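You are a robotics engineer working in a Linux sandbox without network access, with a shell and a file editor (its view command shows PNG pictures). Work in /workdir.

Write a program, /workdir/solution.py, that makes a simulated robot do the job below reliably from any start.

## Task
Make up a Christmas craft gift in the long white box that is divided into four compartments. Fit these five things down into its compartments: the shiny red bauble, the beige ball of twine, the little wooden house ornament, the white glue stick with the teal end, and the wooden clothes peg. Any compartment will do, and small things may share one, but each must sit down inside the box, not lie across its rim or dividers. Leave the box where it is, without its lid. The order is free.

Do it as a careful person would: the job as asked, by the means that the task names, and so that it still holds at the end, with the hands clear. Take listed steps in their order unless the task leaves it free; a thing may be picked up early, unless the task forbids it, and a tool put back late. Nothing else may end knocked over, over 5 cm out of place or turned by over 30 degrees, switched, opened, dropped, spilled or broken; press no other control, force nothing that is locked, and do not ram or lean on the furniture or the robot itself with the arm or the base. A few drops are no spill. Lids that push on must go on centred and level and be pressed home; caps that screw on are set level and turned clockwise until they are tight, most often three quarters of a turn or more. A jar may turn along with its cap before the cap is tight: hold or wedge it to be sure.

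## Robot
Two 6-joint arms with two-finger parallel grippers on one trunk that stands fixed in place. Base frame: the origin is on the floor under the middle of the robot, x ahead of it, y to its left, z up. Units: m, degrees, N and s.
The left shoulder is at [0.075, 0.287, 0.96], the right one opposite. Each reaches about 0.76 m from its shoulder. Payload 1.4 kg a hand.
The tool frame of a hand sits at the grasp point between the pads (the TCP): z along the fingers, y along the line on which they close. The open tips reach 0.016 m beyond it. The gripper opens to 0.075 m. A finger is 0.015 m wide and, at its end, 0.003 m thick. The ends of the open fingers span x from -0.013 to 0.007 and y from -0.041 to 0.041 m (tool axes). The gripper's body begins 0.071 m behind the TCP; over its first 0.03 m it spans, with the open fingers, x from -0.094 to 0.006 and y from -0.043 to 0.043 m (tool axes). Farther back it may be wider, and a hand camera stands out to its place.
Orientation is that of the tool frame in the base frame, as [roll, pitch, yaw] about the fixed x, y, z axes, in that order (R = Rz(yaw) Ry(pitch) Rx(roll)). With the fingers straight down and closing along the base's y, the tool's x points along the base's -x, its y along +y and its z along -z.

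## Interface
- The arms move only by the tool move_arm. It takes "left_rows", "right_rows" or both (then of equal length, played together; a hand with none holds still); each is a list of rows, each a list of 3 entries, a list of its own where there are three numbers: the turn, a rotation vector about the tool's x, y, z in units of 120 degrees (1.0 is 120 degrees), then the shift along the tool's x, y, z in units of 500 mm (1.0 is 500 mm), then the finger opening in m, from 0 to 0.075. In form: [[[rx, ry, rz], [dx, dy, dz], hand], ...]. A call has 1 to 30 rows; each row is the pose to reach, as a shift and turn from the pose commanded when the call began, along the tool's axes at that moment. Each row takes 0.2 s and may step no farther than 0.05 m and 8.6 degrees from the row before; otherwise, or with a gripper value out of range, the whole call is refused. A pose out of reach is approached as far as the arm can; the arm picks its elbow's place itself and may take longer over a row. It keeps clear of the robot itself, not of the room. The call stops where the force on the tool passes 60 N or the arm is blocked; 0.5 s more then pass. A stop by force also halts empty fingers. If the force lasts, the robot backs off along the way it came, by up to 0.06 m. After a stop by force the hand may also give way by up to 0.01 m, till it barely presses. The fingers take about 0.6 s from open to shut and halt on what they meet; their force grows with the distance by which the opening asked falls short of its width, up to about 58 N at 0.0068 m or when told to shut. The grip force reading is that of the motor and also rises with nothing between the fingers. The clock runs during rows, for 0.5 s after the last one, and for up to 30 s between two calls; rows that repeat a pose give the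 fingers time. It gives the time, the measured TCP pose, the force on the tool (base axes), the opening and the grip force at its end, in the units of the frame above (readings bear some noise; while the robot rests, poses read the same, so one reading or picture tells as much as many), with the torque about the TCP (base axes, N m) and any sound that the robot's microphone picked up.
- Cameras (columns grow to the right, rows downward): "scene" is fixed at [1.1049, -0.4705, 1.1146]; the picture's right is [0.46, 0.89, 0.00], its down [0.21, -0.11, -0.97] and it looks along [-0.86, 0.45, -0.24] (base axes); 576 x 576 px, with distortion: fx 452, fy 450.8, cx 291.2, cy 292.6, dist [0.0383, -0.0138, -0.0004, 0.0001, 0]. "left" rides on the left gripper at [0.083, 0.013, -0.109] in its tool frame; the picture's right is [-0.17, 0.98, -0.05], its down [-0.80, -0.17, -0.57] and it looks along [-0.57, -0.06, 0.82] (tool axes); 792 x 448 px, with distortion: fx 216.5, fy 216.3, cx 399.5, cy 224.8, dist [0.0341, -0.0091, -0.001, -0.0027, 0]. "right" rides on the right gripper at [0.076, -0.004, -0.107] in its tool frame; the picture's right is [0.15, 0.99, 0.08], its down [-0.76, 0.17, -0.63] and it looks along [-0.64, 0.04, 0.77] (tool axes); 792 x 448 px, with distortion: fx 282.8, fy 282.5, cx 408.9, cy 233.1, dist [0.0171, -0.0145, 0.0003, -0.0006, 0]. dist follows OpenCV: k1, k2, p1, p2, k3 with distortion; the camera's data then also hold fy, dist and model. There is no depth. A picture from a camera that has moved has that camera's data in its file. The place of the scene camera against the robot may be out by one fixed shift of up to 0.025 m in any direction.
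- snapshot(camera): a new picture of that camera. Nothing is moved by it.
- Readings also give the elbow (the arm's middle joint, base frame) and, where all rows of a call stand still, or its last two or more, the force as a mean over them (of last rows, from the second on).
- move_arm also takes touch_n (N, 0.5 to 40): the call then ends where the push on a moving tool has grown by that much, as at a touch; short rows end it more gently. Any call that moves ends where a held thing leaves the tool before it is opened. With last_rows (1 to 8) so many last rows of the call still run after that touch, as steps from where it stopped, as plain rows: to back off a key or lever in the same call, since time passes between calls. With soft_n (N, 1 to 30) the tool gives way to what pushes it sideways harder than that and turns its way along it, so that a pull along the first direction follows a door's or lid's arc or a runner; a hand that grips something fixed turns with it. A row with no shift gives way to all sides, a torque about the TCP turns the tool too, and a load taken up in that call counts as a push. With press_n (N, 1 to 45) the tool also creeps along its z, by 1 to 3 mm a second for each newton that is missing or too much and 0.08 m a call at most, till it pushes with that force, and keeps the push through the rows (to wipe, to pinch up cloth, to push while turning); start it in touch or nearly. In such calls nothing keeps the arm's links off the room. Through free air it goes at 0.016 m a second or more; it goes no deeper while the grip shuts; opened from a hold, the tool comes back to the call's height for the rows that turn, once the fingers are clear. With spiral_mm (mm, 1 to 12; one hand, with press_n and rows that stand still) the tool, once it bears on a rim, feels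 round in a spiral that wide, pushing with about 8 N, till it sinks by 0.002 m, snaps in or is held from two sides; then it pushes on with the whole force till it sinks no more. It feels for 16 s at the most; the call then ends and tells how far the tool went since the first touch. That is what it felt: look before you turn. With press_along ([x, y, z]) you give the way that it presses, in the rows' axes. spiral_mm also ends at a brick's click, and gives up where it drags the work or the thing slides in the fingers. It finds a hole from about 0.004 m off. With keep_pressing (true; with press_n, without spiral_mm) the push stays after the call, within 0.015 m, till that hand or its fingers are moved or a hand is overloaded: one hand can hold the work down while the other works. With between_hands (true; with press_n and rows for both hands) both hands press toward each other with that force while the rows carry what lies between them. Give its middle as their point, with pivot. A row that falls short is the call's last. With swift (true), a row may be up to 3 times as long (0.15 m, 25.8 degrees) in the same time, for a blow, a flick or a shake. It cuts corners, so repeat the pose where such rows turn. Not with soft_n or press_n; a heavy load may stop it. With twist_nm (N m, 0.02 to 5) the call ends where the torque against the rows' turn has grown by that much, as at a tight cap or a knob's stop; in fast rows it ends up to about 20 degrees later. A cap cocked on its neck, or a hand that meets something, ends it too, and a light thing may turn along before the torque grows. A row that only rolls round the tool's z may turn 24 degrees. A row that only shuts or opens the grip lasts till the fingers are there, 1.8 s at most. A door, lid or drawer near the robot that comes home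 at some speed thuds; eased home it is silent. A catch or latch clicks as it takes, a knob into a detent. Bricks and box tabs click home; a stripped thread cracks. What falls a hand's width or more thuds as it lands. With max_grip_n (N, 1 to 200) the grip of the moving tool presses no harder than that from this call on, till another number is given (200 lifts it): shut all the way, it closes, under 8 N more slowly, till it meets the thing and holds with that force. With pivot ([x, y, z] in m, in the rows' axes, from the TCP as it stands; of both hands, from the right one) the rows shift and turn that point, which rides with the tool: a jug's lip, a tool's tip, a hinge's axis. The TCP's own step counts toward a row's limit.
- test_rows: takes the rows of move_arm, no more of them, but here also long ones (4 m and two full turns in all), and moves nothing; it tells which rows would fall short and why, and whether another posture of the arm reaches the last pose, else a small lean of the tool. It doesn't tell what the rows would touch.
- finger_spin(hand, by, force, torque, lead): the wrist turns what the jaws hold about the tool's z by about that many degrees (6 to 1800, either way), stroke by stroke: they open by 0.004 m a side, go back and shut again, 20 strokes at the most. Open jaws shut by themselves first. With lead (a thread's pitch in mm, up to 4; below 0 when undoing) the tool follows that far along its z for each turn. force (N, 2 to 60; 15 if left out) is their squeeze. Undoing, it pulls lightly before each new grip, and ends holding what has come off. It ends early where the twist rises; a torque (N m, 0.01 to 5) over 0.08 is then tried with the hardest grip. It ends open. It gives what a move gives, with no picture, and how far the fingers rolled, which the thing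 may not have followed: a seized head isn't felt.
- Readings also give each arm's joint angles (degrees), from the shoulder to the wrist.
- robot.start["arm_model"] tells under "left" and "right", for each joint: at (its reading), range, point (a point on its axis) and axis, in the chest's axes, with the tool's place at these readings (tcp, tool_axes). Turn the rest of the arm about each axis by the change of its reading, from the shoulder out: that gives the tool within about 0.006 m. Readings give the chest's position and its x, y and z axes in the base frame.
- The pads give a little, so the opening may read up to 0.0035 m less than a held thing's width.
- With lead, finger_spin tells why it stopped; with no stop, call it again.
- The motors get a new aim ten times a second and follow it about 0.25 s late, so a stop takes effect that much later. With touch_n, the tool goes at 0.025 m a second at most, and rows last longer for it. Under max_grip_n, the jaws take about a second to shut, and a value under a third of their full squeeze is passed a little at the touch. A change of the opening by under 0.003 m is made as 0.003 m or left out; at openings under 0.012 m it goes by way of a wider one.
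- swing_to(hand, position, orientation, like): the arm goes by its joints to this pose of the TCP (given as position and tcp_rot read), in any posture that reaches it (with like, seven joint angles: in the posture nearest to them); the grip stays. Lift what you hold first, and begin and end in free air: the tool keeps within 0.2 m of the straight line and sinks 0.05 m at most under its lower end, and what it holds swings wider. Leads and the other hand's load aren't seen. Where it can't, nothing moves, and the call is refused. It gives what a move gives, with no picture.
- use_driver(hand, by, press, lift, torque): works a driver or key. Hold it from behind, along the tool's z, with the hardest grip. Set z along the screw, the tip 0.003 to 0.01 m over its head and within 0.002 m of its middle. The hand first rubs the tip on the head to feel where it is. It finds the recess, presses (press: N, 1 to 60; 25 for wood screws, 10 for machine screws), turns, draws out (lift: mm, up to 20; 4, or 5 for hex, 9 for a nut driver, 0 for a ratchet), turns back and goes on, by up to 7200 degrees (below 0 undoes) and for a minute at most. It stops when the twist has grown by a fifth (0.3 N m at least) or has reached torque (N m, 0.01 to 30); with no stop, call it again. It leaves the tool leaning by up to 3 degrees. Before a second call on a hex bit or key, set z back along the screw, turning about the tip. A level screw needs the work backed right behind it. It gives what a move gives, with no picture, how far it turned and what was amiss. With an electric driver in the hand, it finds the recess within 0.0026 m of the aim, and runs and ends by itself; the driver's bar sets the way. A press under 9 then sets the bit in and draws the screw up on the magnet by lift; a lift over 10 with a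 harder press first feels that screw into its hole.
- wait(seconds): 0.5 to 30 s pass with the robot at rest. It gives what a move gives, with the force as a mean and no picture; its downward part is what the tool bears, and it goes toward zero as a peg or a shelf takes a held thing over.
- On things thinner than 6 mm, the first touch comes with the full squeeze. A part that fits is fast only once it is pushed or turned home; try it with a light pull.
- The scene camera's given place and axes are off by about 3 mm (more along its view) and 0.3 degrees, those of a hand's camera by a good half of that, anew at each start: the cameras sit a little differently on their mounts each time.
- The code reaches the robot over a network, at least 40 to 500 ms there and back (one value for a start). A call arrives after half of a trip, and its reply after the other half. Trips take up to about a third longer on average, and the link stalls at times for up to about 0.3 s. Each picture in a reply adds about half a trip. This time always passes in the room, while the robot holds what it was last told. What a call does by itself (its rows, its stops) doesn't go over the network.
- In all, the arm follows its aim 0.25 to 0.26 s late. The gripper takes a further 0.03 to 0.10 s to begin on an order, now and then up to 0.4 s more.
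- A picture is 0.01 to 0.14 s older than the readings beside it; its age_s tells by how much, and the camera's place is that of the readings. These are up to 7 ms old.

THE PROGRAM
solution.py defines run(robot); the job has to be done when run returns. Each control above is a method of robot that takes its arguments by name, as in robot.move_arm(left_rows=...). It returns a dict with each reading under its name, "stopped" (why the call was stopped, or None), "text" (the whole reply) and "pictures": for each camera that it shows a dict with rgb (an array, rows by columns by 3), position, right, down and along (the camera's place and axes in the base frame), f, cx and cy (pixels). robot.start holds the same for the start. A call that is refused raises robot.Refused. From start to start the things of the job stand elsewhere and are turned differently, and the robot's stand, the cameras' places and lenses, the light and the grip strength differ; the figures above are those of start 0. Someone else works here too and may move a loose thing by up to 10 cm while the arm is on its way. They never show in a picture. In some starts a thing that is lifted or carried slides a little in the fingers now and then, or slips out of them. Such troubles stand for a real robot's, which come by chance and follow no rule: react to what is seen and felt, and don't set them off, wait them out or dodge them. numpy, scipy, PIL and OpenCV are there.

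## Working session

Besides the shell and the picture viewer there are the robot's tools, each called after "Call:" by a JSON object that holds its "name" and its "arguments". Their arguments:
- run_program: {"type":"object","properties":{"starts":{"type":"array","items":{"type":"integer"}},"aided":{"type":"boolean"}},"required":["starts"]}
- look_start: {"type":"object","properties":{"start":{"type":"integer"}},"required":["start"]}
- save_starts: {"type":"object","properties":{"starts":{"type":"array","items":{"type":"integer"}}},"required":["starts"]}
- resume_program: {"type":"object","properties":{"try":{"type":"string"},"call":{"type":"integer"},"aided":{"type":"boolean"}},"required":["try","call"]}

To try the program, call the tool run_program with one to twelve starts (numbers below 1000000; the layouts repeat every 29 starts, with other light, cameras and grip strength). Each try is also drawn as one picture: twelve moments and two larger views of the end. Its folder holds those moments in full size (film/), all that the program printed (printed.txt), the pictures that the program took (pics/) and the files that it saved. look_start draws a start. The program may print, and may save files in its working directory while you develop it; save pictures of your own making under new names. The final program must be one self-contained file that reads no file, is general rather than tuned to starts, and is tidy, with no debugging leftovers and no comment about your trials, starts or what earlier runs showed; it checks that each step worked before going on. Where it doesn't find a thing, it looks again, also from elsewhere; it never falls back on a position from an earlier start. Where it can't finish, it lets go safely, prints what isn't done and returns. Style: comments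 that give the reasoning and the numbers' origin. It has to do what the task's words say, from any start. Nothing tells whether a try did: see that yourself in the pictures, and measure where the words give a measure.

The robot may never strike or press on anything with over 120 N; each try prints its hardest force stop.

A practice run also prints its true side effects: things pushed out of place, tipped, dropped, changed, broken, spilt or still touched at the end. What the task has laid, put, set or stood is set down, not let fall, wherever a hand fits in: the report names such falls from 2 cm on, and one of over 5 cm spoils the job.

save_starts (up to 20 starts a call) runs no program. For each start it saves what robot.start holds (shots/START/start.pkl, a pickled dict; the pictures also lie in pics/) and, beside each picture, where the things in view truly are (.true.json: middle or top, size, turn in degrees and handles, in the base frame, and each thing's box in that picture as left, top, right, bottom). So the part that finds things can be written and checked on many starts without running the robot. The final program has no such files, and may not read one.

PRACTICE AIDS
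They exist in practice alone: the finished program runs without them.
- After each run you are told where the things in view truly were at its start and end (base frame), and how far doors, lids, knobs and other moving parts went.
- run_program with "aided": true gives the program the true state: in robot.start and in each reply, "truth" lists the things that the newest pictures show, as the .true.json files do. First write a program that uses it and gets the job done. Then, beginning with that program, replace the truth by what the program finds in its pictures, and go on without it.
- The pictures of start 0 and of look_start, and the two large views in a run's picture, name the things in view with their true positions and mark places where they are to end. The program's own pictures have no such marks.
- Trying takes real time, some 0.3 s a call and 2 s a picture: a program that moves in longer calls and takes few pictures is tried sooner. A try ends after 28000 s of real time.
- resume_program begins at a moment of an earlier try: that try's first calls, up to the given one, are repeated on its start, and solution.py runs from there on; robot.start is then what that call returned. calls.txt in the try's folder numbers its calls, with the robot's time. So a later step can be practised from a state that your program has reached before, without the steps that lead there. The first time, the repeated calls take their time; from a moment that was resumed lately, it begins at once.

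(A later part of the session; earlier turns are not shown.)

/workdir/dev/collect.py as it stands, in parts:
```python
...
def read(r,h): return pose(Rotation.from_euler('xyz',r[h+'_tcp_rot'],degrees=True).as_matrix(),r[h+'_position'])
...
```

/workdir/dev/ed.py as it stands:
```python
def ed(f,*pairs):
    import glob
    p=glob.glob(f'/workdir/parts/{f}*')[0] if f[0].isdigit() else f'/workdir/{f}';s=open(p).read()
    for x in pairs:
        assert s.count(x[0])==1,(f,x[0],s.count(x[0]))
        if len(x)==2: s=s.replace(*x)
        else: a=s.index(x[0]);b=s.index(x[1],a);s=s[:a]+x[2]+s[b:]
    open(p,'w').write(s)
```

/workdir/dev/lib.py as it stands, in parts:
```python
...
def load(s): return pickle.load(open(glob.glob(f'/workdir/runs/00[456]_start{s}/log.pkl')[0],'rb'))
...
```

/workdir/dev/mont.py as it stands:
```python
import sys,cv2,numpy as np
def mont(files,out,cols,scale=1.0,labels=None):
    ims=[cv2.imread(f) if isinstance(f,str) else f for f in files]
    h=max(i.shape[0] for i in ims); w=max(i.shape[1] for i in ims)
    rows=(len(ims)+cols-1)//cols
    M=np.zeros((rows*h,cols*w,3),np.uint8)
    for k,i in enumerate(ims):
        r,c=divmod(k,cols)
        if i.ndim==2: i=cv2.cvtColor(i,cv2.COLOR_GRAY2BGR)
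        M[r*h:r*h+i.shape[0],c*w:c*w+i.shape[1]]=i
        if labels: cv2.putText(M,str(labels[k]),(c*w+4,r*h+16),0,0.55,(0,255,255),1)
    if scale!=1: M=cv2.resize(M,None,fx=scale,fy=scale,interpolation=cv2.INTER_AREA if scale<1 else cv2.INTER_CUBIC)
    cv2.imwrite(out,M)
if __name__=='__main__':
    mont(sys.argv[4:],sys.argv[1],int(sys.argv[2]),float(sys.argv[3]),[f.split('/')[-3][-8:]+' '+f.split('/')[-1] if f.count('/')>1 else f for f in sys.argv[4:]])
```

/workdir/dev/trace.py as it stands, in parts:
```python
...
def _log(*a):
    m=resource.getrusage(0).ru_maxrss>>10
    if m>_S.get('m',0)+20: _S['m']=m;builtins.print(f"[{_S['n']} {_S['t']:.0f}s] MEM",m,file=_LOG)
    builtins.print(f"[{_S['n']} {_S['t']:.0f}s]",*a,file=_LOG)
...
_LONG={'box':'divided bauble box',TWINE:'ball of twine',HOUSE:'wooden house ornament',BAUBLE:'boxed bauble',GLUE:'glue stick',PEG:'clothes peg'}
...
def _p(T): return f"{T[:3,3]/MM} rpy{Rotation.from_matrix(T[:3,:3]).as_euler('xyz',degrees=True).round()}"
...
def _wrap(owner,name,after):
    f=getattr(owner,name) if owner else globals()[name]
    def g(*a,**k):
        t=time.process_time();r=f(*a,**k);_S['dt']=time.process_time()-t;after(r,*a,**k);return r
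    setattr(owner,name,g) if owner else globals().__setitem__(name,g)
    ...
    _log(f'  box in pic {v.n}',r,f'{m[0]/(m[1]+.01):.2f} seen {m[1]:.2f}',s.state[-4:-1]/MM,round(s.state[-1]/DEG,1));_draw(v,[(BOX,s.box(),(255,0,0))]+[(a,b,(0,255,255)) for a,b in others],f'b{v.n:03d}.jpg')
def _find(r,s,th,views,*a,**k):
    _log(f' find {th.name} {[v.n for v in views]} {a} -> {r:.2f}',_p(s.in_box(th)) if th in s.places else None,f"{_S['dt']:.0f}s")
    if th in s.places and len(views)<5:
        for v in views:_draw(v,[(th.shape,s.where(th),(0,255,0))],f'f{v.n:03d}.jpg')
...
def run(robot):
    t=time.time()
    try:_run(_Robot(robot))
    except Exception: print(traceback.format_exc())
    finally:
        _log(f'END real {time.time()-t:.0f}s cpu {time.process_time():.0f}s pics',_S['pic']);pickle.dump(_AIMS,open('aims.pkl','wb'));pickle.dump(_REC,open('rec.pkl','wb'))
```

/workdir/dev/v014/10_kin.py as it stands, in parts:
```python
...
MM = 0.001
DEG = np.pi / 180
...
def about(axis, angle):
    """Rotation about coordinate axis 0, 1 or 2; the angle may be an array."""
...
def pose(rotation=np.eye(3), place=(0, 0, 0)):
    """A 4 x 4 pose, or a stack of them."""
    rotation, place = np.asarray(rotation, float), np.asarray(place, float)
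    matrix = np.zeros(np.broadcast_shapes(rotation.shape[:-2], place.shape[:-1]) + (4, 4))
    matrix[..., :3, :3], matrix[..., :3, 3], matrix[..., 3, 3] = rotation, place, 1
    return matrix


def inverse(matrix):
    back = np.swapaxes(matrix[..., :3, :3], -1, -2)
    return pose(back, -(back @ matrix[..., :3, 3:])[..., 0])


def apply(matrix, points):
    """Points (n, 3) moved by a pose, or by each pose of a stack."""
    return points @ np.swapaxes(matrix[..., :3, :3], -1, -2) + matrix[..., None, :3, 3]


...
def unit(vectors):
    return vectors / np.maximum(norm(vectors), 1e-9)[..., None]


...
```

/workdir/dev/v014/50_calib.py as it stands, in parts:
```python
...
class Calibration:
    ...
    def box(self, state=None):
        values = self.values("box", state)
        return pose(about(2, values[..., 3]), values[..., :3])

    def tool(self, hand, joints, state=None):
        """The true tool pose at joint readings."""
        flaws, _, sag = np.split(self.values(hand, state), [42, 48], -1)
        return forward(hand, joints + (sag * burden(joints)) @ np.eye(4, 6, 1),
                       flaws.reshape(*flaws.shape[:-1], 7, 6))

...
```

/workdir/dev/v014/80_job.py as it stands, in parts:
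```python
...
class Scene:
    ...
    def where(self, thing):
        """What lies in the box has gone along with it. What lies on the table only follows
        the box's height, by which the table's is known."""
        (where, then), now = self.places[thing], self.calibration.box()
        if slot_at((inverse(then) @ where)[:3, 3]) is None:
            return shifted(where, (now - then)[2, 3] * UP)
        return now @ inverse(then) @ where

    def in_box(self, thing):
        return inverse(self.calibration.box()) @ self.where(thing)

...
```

```bash
cd /workdir/dev; pkill -f mk_cand; python - <<'E'
from ed import ed
ed('dev/trace.py',
("def _find(r,s,th,views,*a,**k):\n    _log(f' find {th.name} {[v.n for v in views]} {a} -> {r:.2f}',_p(s.in_box(th)) if th in s.places else None,f\"{_S['dt']:.0f}s\")",
'''def _err(cal,th,T):
    t=_S['truth']
    if _LONG['box'] not in t or _LONG[th] not in t: return ''
    b=t[_LONG['box']];B=pose(about(2,b['yaw']*DEG),b['centre'][:2]+[b['centre'][2]-.0328]);E=cal.box()
    if B[:3,0]@E[:3,0]<0:B=B@pose(about(2,np.pi))
    C=th.shape.corners;c=(C.min(0)+C.max(0))/2
    return f"ERR {(apply(inverse(E)@T,c[None])-apply(inverse(B),np.array([t[_LONG[th]]['centre']])))[0]/MM}"
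def _watch(r,s,arm):
    if arm.load:
        v=r[0];T=s.calibration.tool(v.hand,v.joints)@arm.grasp;B=inverse(s.calibration.box())
        _log('  held',arm.load.name,_p(B@T),_err(s.calibration,arm.load,T),'ray',10*unit((B@T-B@v.pose)[:3,3]))
_wrap(Scene,'watch',_watch)
def _find(r,s,th,views,*a,**k):
    _log(f' find {th.name} {[v.n for v in views]} {a} -> {r:.2f}',*([_p(s.in_box(th)),_err(s.calibration,th,s.where(th))] if th in s.places else []),f"{_S['dt']:.0f}s")''')
E
cat > rerun.py <<'E'
# replays a recorded run through a built file: python rerun.py file run
import os; os.environ["OMP_NUM_THREADS"]=os.environ["OPENBLAS_NUM_THREADS"]="1"
import sys,pickle
rec=pickle.load(open(f'/workdir/runs/{sys.argv[2]}/rec.pkl','rb'));src=open(sys.argv[1]).read();d='/tmp/re/'+sys.argv[2];os.makedirs(d,exist_ok=True);os.chdir(d)
exec(src);cv2.setNumThreads(1)
class Fake:
    class Refused(Exception):pass
    start=rec[0];n=0
    def move_arm(s,**k): s.n+=1;assert 'left_position' in rec[s.n];return rec[s.n]
    def snapshot(s,**k): s.n+=1;assert 'left_position' not in rec[s.n];return rec[s.n]
run(Fake())
E
cat v014/*.py trace.py > /tmp/s014.py; (echo 014_start12 014_start25 014_start5 014_start8 014_start10 014_start13 | xargs -n1 -P2 python rerun.py /tmp/s014.py > /tmp/a.log 2>&1 &); sleep 420; grep -hE "ERR|END" /tmp/re/014_start{12,25}/log.txt | cut -c1-170; cat /tmp/a.log
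```

```text
[301 500s] END real 189s cpu 188s pics 50
[248 428s] END real 160s cpu 159s pics 43
The ball of twine: it is not where it was.
The ball of twine: it is not where it was.
The ball of twine: it is not where it was.
The ball of twine: it is not where it was.
All five things sit in the box's compartments.
The ball of twine: it is not where it was.
The ball of twine: it did not go down into its compartment.
The ball of twine: it is not where it was.
The ball of twine: it is not where it was.
The ball of twine: it is not where it was.
The ball of twine: it is not where it was.
Not done: the ball of twine is not in the box.
All five things sit in the box's compartments.
The glue stick: the right arm stopped: stopped in row 3 (right hand): the held thing left the tool; the commanded pose is now the measured one.
The ball of twine: it is not where it was.
All five things sit in the box's compartments.  File "<stdin>", line 2
    ed('dev/trace.py',
      ^
SyntaxError: '(' was never closed
```

```bash
cd /workdir/dev; pkill xargs; pkill -f rerun.py; python - <<'E'
from ed import ed
ed('dev/trace.py',
("def _find(r,s,th,views,*a,**k):\n","    if th in s.places and len",
'''def _err(cal,th,T):
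    t=_S['truth']
    if _LONG['box'] not in t or _LONG[th] not in t: return ''
    b=t[_LONG['box']];B=pose(about(2,b['yaw']*DEG),b['centre'][:2]+[b['centre'][2]-.0328]);E=cal.box()
    if B[:3,0]@E[:3,0]<0:B=B@pose(about(2,np.pi))
    C=th.shape.corners;c=(C.min(0)+C.max(0))/2
    return f"ERR {(apply(inverse(E)@T,c[None])-apply(inverse(B),np.array([t[_LONG[th]]['centre']])))[0]/MM}"
def _watch(r,s,arm):
    if arm.load:
        v=r[0];T=s.calibration.tool(v.hand,v.joints)@arm.grasp;B=inverse(s.calibration.box())
        _log('  held',arm.load.name,_p(B@T),_err(s.calibration,arm.load,T),'ray',10*unit((B@T-B@v.pose)[:3,3]))
_wrap(Scene,'watch',_watch)
def _find(r,s,th,views,*a,**k):
    _log(f' find {th.name} {[v.n for v in views]} {a} -> {r:.2f}',*([_p(s.in_box(th)),_err(s.calibration,th,s.where(th))] if th in s.places else []),f"{_S['dt']:.0f}s")
'''))
E
cat v014/*.py trace.py > /tmp/s014.py; python -m py_compile /tmp/s014.py && grep -c _watch /tmp/s014.py && (echo 014_start12 014_start25 014_start5 014_start8 014_start10 014_start13 014_start9 014_start14| xargs -n1 -P2 python rerun.py /tmp/s014.py > /tmp/a.log 2>&1 &); sleep 200; grep -hE "ERR|END" /tmp/re/014_start{12,25}/log.txt | cut -c1-170; cat /tmp/a.log | grep -v "not where"
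```

```text
2
[14 40s]  find wooden house [7, 5, 3, 14, 12, 10] () -> 1.01 [131.5 176.3  27.3] rpy[-0.  0.  7.] ERR [2.7 0.6 0. ] 20s
[14 40s]  find ball of twine [7, 5, 3, 14, 12, 10] () -> 1.01 [-70.3 282.3  30.1] rpy[-0. -0. -1.] ERR [-1.1 -0.7  0.3] 3s
[14 40s]  find red bauble [7, 5, 3, 14, 12, 10] () -> 0.99 [-136.7 -146.9   25. ] rpy[-178.  -12.  -99.] ERR [ 1.9 -0.6 -1.1] 14s
[14 40s]  find glue stick [7, 5, 3, 14, 12, 10] () -> 1.06 [ -19.5 -198.4   12.2] rpy[-0.  0.  7.] ERR [ 0.9 -0.2  0.4] 6s
[14 40s]  find clothes peg [7, 5, 3, 14, 12, 10] () -> 1.03 [-204.   -58.2    4. ] rpy[ 0.  0. 57.] ERR [ 1.3 -0.8 -0.8] 10s
[16 73s]  find clothes peg [16] (0.02,) -> 1.14 [-206.1  -60.2    4. ] rpy[ 0.  0. 58.] ERR [-0.8 -2.9 -0.8] 0s
[16 73s]  find clothes peg [16] (0.02,) -> 1.11 [-205.1  -59.3    4. ] rpy[ 0.  0. 57.] ERR [ 0.2 -1.9 -0.8] 0s
[23 82s]  find clothes peg [23] (0.02,) -> 1.04 [-205.5  -60.1    4. ] rpy[ 0.  0. 58.] ERR [-0.2 -2.8 -0.8] 0s
[23 82s]  find clothes peg [16, 23] (0.02,) -> 1.09 [-205.5  -60.1    4. ] rpy[ 0.  0. 58.] ERR [-0.2 -2.8 -0.8] 0s
[35 99s]   held clothes peg [-107.   -11.4   87.1] rpy[ -9.  -1. -85.] ERR [-0.5 -4.  -1.7] ray [ 0.1 -7.5 -6.6]
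[49 115s]  find clothes peg [49] (0.042, 0.75) -> 0.95 [-107.4   -8.6    8. ] rpy[  0.   0. -83.] ERR [-0.8 -0.2 -0.8] 0s
[51 133s]  find glue stick [51] (0.02,) -> 1.26 [ -19.9 -197.8   11.8] rpy[0. 0. 7.] ERR [-0.5  0.5 -0. ] 0s
[51 133s]  find glue stick [51] (0.02,) -> 1.26 [ -19.9 -197.8   11.8] rpy[0. 0. 7.] ERR [-0.5  0.5 -0. ] 0s
[57 139s]  find glue stick [57] (0.02,) -> 1.16 [ -19.7 -197.1   10.7] rpy[-0.  0.  7.] ERR [-0.3  1.2 -1.1] 0s
[57 139s]  find glue stick [51, 57] (0.02,) -> 1.20 [ -19.8 -197.2   10.8] rpy[-0.  0.  7.] ERR [-0.4  1.  -1. ] 0s
[69 154s]   held glue stick [-30.    0.3  95.6] rpy[-12.   4.  90.] ERR [-1.1 -2.2  0.8] ray [ 0.4  6.6 -7.5]
[85 171s]  find glue stick [85] (0.042, 0.75) -> 0.86 [-36.   -1.1  17.4] rpy[ 0.  0. 90.] ERR [-0.  -2.   0.6] 0s
[87 184s]  find red bauble [87] (0.02,) -> 0.99 [-135.5 -145.9   21.3] rpy[ 26.  -8. -98.] ERR [ 2.5  0.2 -6.2] 2s
[87 184s]  find red bauble [87] (0.02,) -> 0.99 [-135.5 -145.9   21.1] rpy[ 13.  -9. -98.] ERR [ 2.4  0.3 -5.9] 2s
[94 197s]  find red bauble [94] (0.02,) -> 0.98 [-136.9 -149.    21.6] rpy[  3. -12. -98.] ERR [ 0.9 -2.6 -4.2] 2s
[94 197s]  find red bauble [87, 94] (0.02,) -> 0.91 [-137.  -147.6   23.7] rpy[ -0. -11. -98.] ERR [ 0.8 -1.3 -2.5] 4s
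[100 212s]  find red bauble [100] (0.02,) -> 0.94 [-137.6 -147.8   19.9] rpy[  9. -11. -97.] ERR [ 0.6 -1.5 -6.6] 2s
[100 212s]  find red bauble [87, 94, 100] (0.02,) -> 0.93 [-137.2 -147.6   23. ] rpy[  6. -12. -98.] ERR [ 0.6 -1.2 -2.9] 7s
[114 237s]   held red bauble [ 34.1  26.8 112.8] rpy[ 51.  -7. -85.] ERR [-4.2 -2.   4.9] ray [ 8.  -0.8 -5.9]
[119 242s]   held red bauble [ 34.5  20.7 113.9] rpy[ 53. -12. -78.] ERR [-4.8 -2.1  5.1] ray [ 8.4 -0.2 -5.4]
[136 260s]  find red bauble [136] (0.042, 0.75) -> 0.87 [34.8 23.3 31.5] rpy[ 44. -15. -66.] ERR [-0.4  0.  -1.3] 2s
[138 273s]  find ball of twine [138] (0.02,) -> 0.66 [-70.8 280.6  32.8] rpy[ 0. -0. -2.] ERR [-2.5 -2.3  3. ] 0s
[138 273s]  find ball of twine [138] (0.02,) -> 0.69 [-71.1 279.8  33.1] rpy[ 0. -0. -3.] ERR [-2.8 -3.2  3.3] 0s
[144 279s]  find ball of twine [144] (0.02,) -> 0.43 [-71.1 279.8  33.1] rpy[ 0. -0. -3.] ERR [-2.8 -3.2  3.3] 0s
[147 283s]  find ball of twine [147] (0.042, 0.75) -> 0.81 [-73.4 279.4  32.1] rpy[-0.  0.  7.] ERR [-5.1 -3.5  2.2] 0s
[149 292s]  find ball of twine [149] (0.02,) -> 0.63 [-70.8 286.5  30.4] rpy[ 0.  0. -3.] ERR [-2.5  3.5  0.6] 0s
[149 292s]  find ball of twine [149] (0.02,) -> 0.63 [-70.7 286.1  30.6] rpy[ 0. -0. -3.] ERR [-2.4  3.1  0.8] 0s
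[153 296s]  find ball of twine [153] (0.02,) -> 0.52 [-69.4 283.3  30.8] rpy[ 0. -0. -1.] ERR [-1.2  0.3  0.9] 0s
[153 296s]  find ball of twine [149, 153] (0.02,) -> 0.58 [-70.4 281.3  31.6] rpy[ 0. -0.  4.] ERR [-2.1 -1.7  1.7] 0s
[171 315s]   held ball of twine [102.4  -1.5 111. ] rpy[ -0.  -1. -72.] ERR [-6.6  0.2  2.1] ray [ 9.7  0.1 -2.3]
[184 328s]   held ball of twine [ 96.   -1.9 110. ] rpy[ -0.   1. -70.] ERR [-6.1 -1.6  2.1] ray [ 9.7  0.3 -2.6]
[199 341s]   held ball of twine [ 99.6  -2.9 109.9] rpy[  1.   2. -70.] ERR [-6.4 -1.3  3. ] ray [ 9.7  0.3 -2.4]
[223 368s]  find ball of twine [223] (0.042, 0.75) -> 0.94 [-70.7 288.7  31. ] rpy[ 0.  0. -8.] ERR [ 3.2 -1.5  1.1] 0s
[225 377s]  find ball of twine [225] (0.02,) -> 0.64 [-73.3 294.1  30.6] rpy[ 0. -0. -7.] ERR [0.6 3.9 0.8] 0s
[225 377s]  find ball of twine [225] (0.02,) -> 0.68 [-74.3 291.4  31.9] rpy[ 0. -0. -3.] ERR [-0.4  1.1  2.1] 0s
[230 382s]  find ball of twine [230] (0.02,) -> 0.36 [-74.3 291.4  31.9] rpy[ 0. -0. -3.] ERR [-0.4  1.1  2.1] 0s
[233 386s]  find ball of twine [233] (0.042, 0.75) -> 0.97 [-72.1 289.1  31.3] rpy[ 0. -0. -2.] ERR [ 1.8 -1.1  1.4] 0s
[235 394s]  find ball of twine [235] (0.02,) -> 0.62 [-74.8 288.8  32.5] rpy[ 0. -0. -1.] ERR [-0.9 -1.4  2.7] 0s
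[235 394s]  find ball of twine [235] (0.02,) -> 0.63 [-74.9 288.6  32.7] rpy[ 0. -0. -2.] ERR [-1.  -1.6  2.8] 0s
[241 400s]  find ball of twine [241] (0.02,) -> 0.38 [-74.9 288.6  32.7] rpy[ 0. -0. -2.] ERR [-1.  -1.6  2.8] 0s
[244 404s]  find ball of twine [244] (0.042, 0.75) -> 1.05 [-74.2 286.7  33.6] rpy[-0. -0. -3.] ERR [-0.3 -3.5  3.7] 0s
[246 412s]  find ball of twine [246] (0.02,) -> 0.54 [-72.9 294.1  30.2] rpy[ 0. -0. -5.] ERR [1.  3.9 0.3] 0s
[246 412s]  find ball of twine [246] (0.02,) -> 0.57 [-73.2 294.5  30.1] rpy[ 0.  0. -5.] ERR [0.7 4.2 0.2] 0s
[251 418s]  find ball of twine [251] (0.02,) -> 0.42 [-73.2 294.5  30.1] rpy[ 0.  0. -5.] ERR [0.7 4.2 0.2] 0s
[254 423s]  find ball of twine [254] (0.042, 0.75) -> 0.98 [-72.6 288.1  31.8] rpy[-0. -0. -1.] ERR [ 1.4 -2.1  2. ] 0s
[13 23s]  find wooden house [6, 4, 2, 13, 11, 9] () -> 1.20 [-185.4  144.    28. ] rpy[   0.    0. -162.] ERR [-3.3 -1.2  0.7] 18s
[13 23s]  find ball of twine [6, 4, 2, 13, 11, 9] () -> 0.84 [-185.9  247.3   31.2] rpy[ 0. -0. 19.] ERR [-0.  -0.   1.4] 2s
[13 23s]  find red bauble [6, 4, 2, 13, 11, 9] () -> 1.03 [ -26.1 -273.4   24.9] rpy[  2. -10. -68.] ERR [-0.5  1.1 -2.9] 14s
[13 23s]  find glue stick [6, 4, 2, 13, 11, 9] () -> 1.18 [ 109.9 -268.3   11.6] rpy[-0.  0. 24.] ERR [-1.9  0.7 -0.2] 6s
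[13 23s]  find clothes peg [6, 4, 2, 13, 11, 9] () -> 1.01 [-137.9 -188.7    4. ] rpy[  0.   0. -70.] ERR [-0.8  1.7 -0.8] 11s
[16 62s]  find clothes peg [16] (0.02,) -> 1.15 [-138.  -189.5    4. ] rpy[  0.   0. -71.] ERR [-0.8  0.8 -0.8] 0s
[16 62s]  find clothes peg [16] (0.02,) -> 1.15 [-138.  -189.5    4. ] rpy[  0.   0. -71.] ERR [-0.8  0.8 -0.8] 0s
[24 71s]  find clothes peg [24] (0.02,) -> 1.16 [-136.3 -192.7    4. ] rpy[  0.   0. -71.] ERR [ 0.8 -2.3 -0.8] 0s
[24 71s]  find clothes peg [16, 24] (0.02,) -> 1.14 [-136.8 -191.3    4. ] rpy[  0.   0. -71.] ERR [ 0.3 -0.9 -0.8] 0s
[34 88s]   held clothes peg [-100.2    0.3   85.5] rpy[-1.  1. 91.] ERR [-1.   2.3 -2.3] ray [ 0.5  6.9 -7.2]
[49 105s]  find clothes peg [49] (0.042, 0.75) -> 1.06 [-100.5    0.8    8. ] rpy[ 0.  0. 88.] ERR [-0.2  0.  -0.8] 0s
[52 127s]  find glue stick [52] (0.02,) -> 1.22 [ 110.7 -267.6   11.5] rpy[ 0.  0. 24.] ERR [-1.   1.4 -0.3] 0s
[52 127s]  find glue stick [52] (0.02,) -> 1.22 [ 110.7 -267.6   11.5] rpy[ 0.  0. 24.] ERR [-1.   1.4 -0.3] 0s
[58 133s]  find glue stick [58] (0.02,) -> 1.19 [ 111.4 -267.1   11.5] rpy[-0.  0. 24.] ERR [-0.4  1.9 -0.3] 0s
[58 133s]  find glue stick [52, 58] (0.02,) -> 1.20 [ 111.4 -267.2   11.5] rpy[-0.  0. 24.] ERR [-0.4  1.8 -0.3] 0s
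[71 149s]   held glue stick [-96.7  -6.7  97.3] rpy[-12.  -2.  93.] ERR [-0.4  0.7 -0.5] ray [-0.   8.7 -5. ]
[87 168s]  find glue stick [87] (0.042, 0.75) -> 1.03 [-88.2  -6.5  17.7] rpy[ 0. -0. 84.] ERR [-1.6 -1.6  1.9] 0s
[89 183s]  find red bauble [89] (0.02,) -> 0.93 [ -21.4 -271.4   21.8] rpy[ -5. -13. -66.] ERR [ 2.2  1.6 -4.8] 2s
[89 183s]  find red bauble [89] (0.02,) -> 0.93 [ -21.4 -271.4   21.8] rpy[ -1. -15. -67.] ERR [ 1.8  1.7 -4. ] 2s
[96 195s]  find red bauble [96] (0.02,) -> 0.84 [ -21.6 -270.7   21.9] rpy[ 10. -11. -66.] ERR [ 2.1  2.2 -5.5] 2s
[96 195s]  find red bauble [89, 96] (0.02,) -> 0.91 [ -21.5 -270.9   21.8] rpy[ 17. -11. -66.] ERR [ 2.1  2.  -5.5] 5s
[109 219s]   held red bauble [-33.5  19.7 116.2] rpy[ 41.  29. -99.] ERR [1.  0.7 0.3] ray [ 7.9  5.8 -2.1]
[125 237s]  find red bauble [125] (0.042, 0.75) -> 0.95 [-30.2  22.8  30.8] rpy[ 23.   6. -99.] ERR [-0.2  0.6  0.7] 2s
[128 255s]  find ball of twine [128] (0.02,) -> 0.57 [-187.2  250.6   29.3] rpy[ 0.  0. 22.] ERR [-4.2  2.2 -0.5] 0s
[128 255s]  find ball of twine [128] (0.02,) -> 0.58 [-187.5  250.8   29.1] rpy[ 0.  0. 20.] ERR [-4.5  2.4 -0.7] 0s
[132 259s]  find ball of twine [132] (0.02,) -> 0.40 [-187.5  250.8   29.1] rpy[ 0.  0. 20.] ERR [-4.5  2.4 -0.7] 0s
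[135 264s]  find ball of twine [135] (0.042, 0.75) -> 0.98 [-185.3  246.8   29.5] rpy[-0. -0. 20.] ERR [-2.4 -1.6 -0.3] 0s
[137 274s]  find ball of twine [137] (0.02,) -> 0.56 [-187.2  250.6   29.4] rpy[ 0.  0. 22.] ERR [-4.2  2.2 -0.5] 0s
[137 274s]  find ball of twine [137] (0.02,) -> 0.57 [-187.   250.3   29.5] rpy[ 0.  0. 20.] ERR [-4.   1.9 -0.3] 0s
[142 278s]  find ball of twine [142] (0.02,) -> 0.37 [-187.   250.3   29.5] rpy[ 0.  0. 20.] ERR [-4.   1.9 -0.3] 0s
[145 283s]  find ball of twine [145] (0.042, 0.75) -> 1.16 [-185.9  246.4   29.8] rpy[-0. -0. 21.] ERR [-2.9 -2.  -0. ] 0s
[147 293s]  find ball of twine [147] (0.02,) -> 0.56 [-186.7  250.7   29.2] rpy[ 0. -0. 20.] ERR [-3.7  2.3 -0.6] 0s
[147 293s]  find ball of twine [147] (0.02,) -> 0.57 [-186.6  250.5   29.3] rpy[ 0. -0. 20.] ERR [-3.6  2.1 -0.5] 0s
[154 299s]  find ball of twine [154] (0.02,) -> 0.48 [-186.6  250.5   29.3] rpy[ 0. -0. 20.] ERR [-3.6  2.1 -0.5] 0s
[157 304s]  find ball of twine [157] (0.042, 0.75) -> 0.98 [-185.2  246.5   29.5] rpy[-0. -0. 21.] ERR [-2.2 -1.9 -0.3] 0s
[159 314s]  find ball of twine [159] (0.02,) -> 0.64 [-186.7  251.8   29.6] rpy[ 0.  0. 23.] ERR [-3.7  3.4 -0.3] 0s
[159 314s]  find ball of twine [159] (0.02,) -> 0.64 [-186.7  251.8   29.6] rpy[ 0.  0. 22.] ERR [-3.7  3.4 -0.3] 0s
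[163 318s]  find ball of twine [163] (0.02,) -> 0.39 [-186.7  251.8   29.6] rpy[ 0.  0. 22.] ERR [-3.7  3.4 -0.3] 0s
[166 323s]  find ball of twine [166] (0.042, 0.75) -> 1.14 [-185.9  246.8   30.1] rpy[-0. -0. 18.] ERR [-2.9 -1.6  0.3] 0s
[168 332s]  find ball of twine [168] (0.02,) -> 0.64 [-188.1  252.1   28.5] rpy[ 0.  0. 17.] ERR [-5.1  3.7 -1.3] 0s
[168 332s]  find ball of twine [168] (0.02,) -> 0.65 [-188.   252.1   28.5] rpy[ 0.  0. 21.] ERR [-5.   3.7 -1.3] 0s
[172 336s]  find ball of twine [172] (0.02,) -> 0.51 [-184.9  247.2   29.6] rpy[-0.  0. 21.] ERR [-1.9 -1.1 -0.3] 0s
[172 336s]  find ball of twine [168, 172] (0.02,) -> 0.51 [-185.   247.3   29.5] rpy[-0.  0. 21.] ERR [-2.1 -1.1 -0.3] 0s
[187 355s]   held ball of twine [ 35.2  -5.7 112. ] rpy[   2.   -5. -104.] ERR [-6.8  1.4  3.1] ray [ 9.6 -1.5 -2.2]
[202 372s]  find ball of twine [202] (0.042, 0.75) -> 1.24 [33.2 -8.3 34.6] rpy[-0.  0. 17.] ERR [ 0.3 -0.1  0.8] 0s
[204 379s]  find wooden house [204] (0.02,) -> 0.99 [-186.8  144.8   27. ] rpy[  -0.    0. -162.] ERR [-3.1 -2.1 -0.3] 0s
[204 379s]  find wooden house [204] (0.02,) -> 0.98 [-186.9  144.8   27. ] rpy[  -0.    0. -162.] ERR [-3.1 -2.1 -0.3] 0s
[210 384s]  find wooden house [210] (0.02,) -> 0.94 [-186.3  144.8   26.9] rpy[   0.    0. -163.] ERR [-2.6 -2.  -0.4] 0s
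[210 384s]  find wooden house [204, 210] (0.02,) -> 0.97 [-186.6  145.2   26.4] rpy[  -0.    0. -162.] ERR [-2.9 -1.7 -0.9] 0s
[228 405s]   held wooden house [-118.4   10.2  112.7] rpy[ 9. -6. 90.] ERR [ 0.8  3.1 -0.5] ray [ 6.5  0.1 -7.6]
[247 424s]  find wooden house [247] (0.042, 0.75) -> 1.08 [-116.4   13.4   35. ] rpy[-0.  0. 90.] ERR [ 3.1 -0.2 -5.3] 0s
[248 428s] END real 175s cpu 173s pics 43
All five things sit in the box's compartments.
```

```bash
cd /workdir; python dev/mont.py /tmp/m.png 1 1.2 /tmp/re/014_start12/h171.jpg /tmp/re/014_start25/h187.jpg; grep -hE "held" /tmp/re/014_start{5,8}/log.txt | cut -c1-170
```

```text
[92 175s] ODD {'stopped': 'stopped in row 3 (right hand): the held thing left the tool; the commanded pose is now the measured one', 'stopped in row 3 (right hand)': 'the
[92 175s] PRINT The glue stick: the right arm stopped: stopped in row 3 (right hand): the held thing left the tool; the commanded pose is now the measured one.
```

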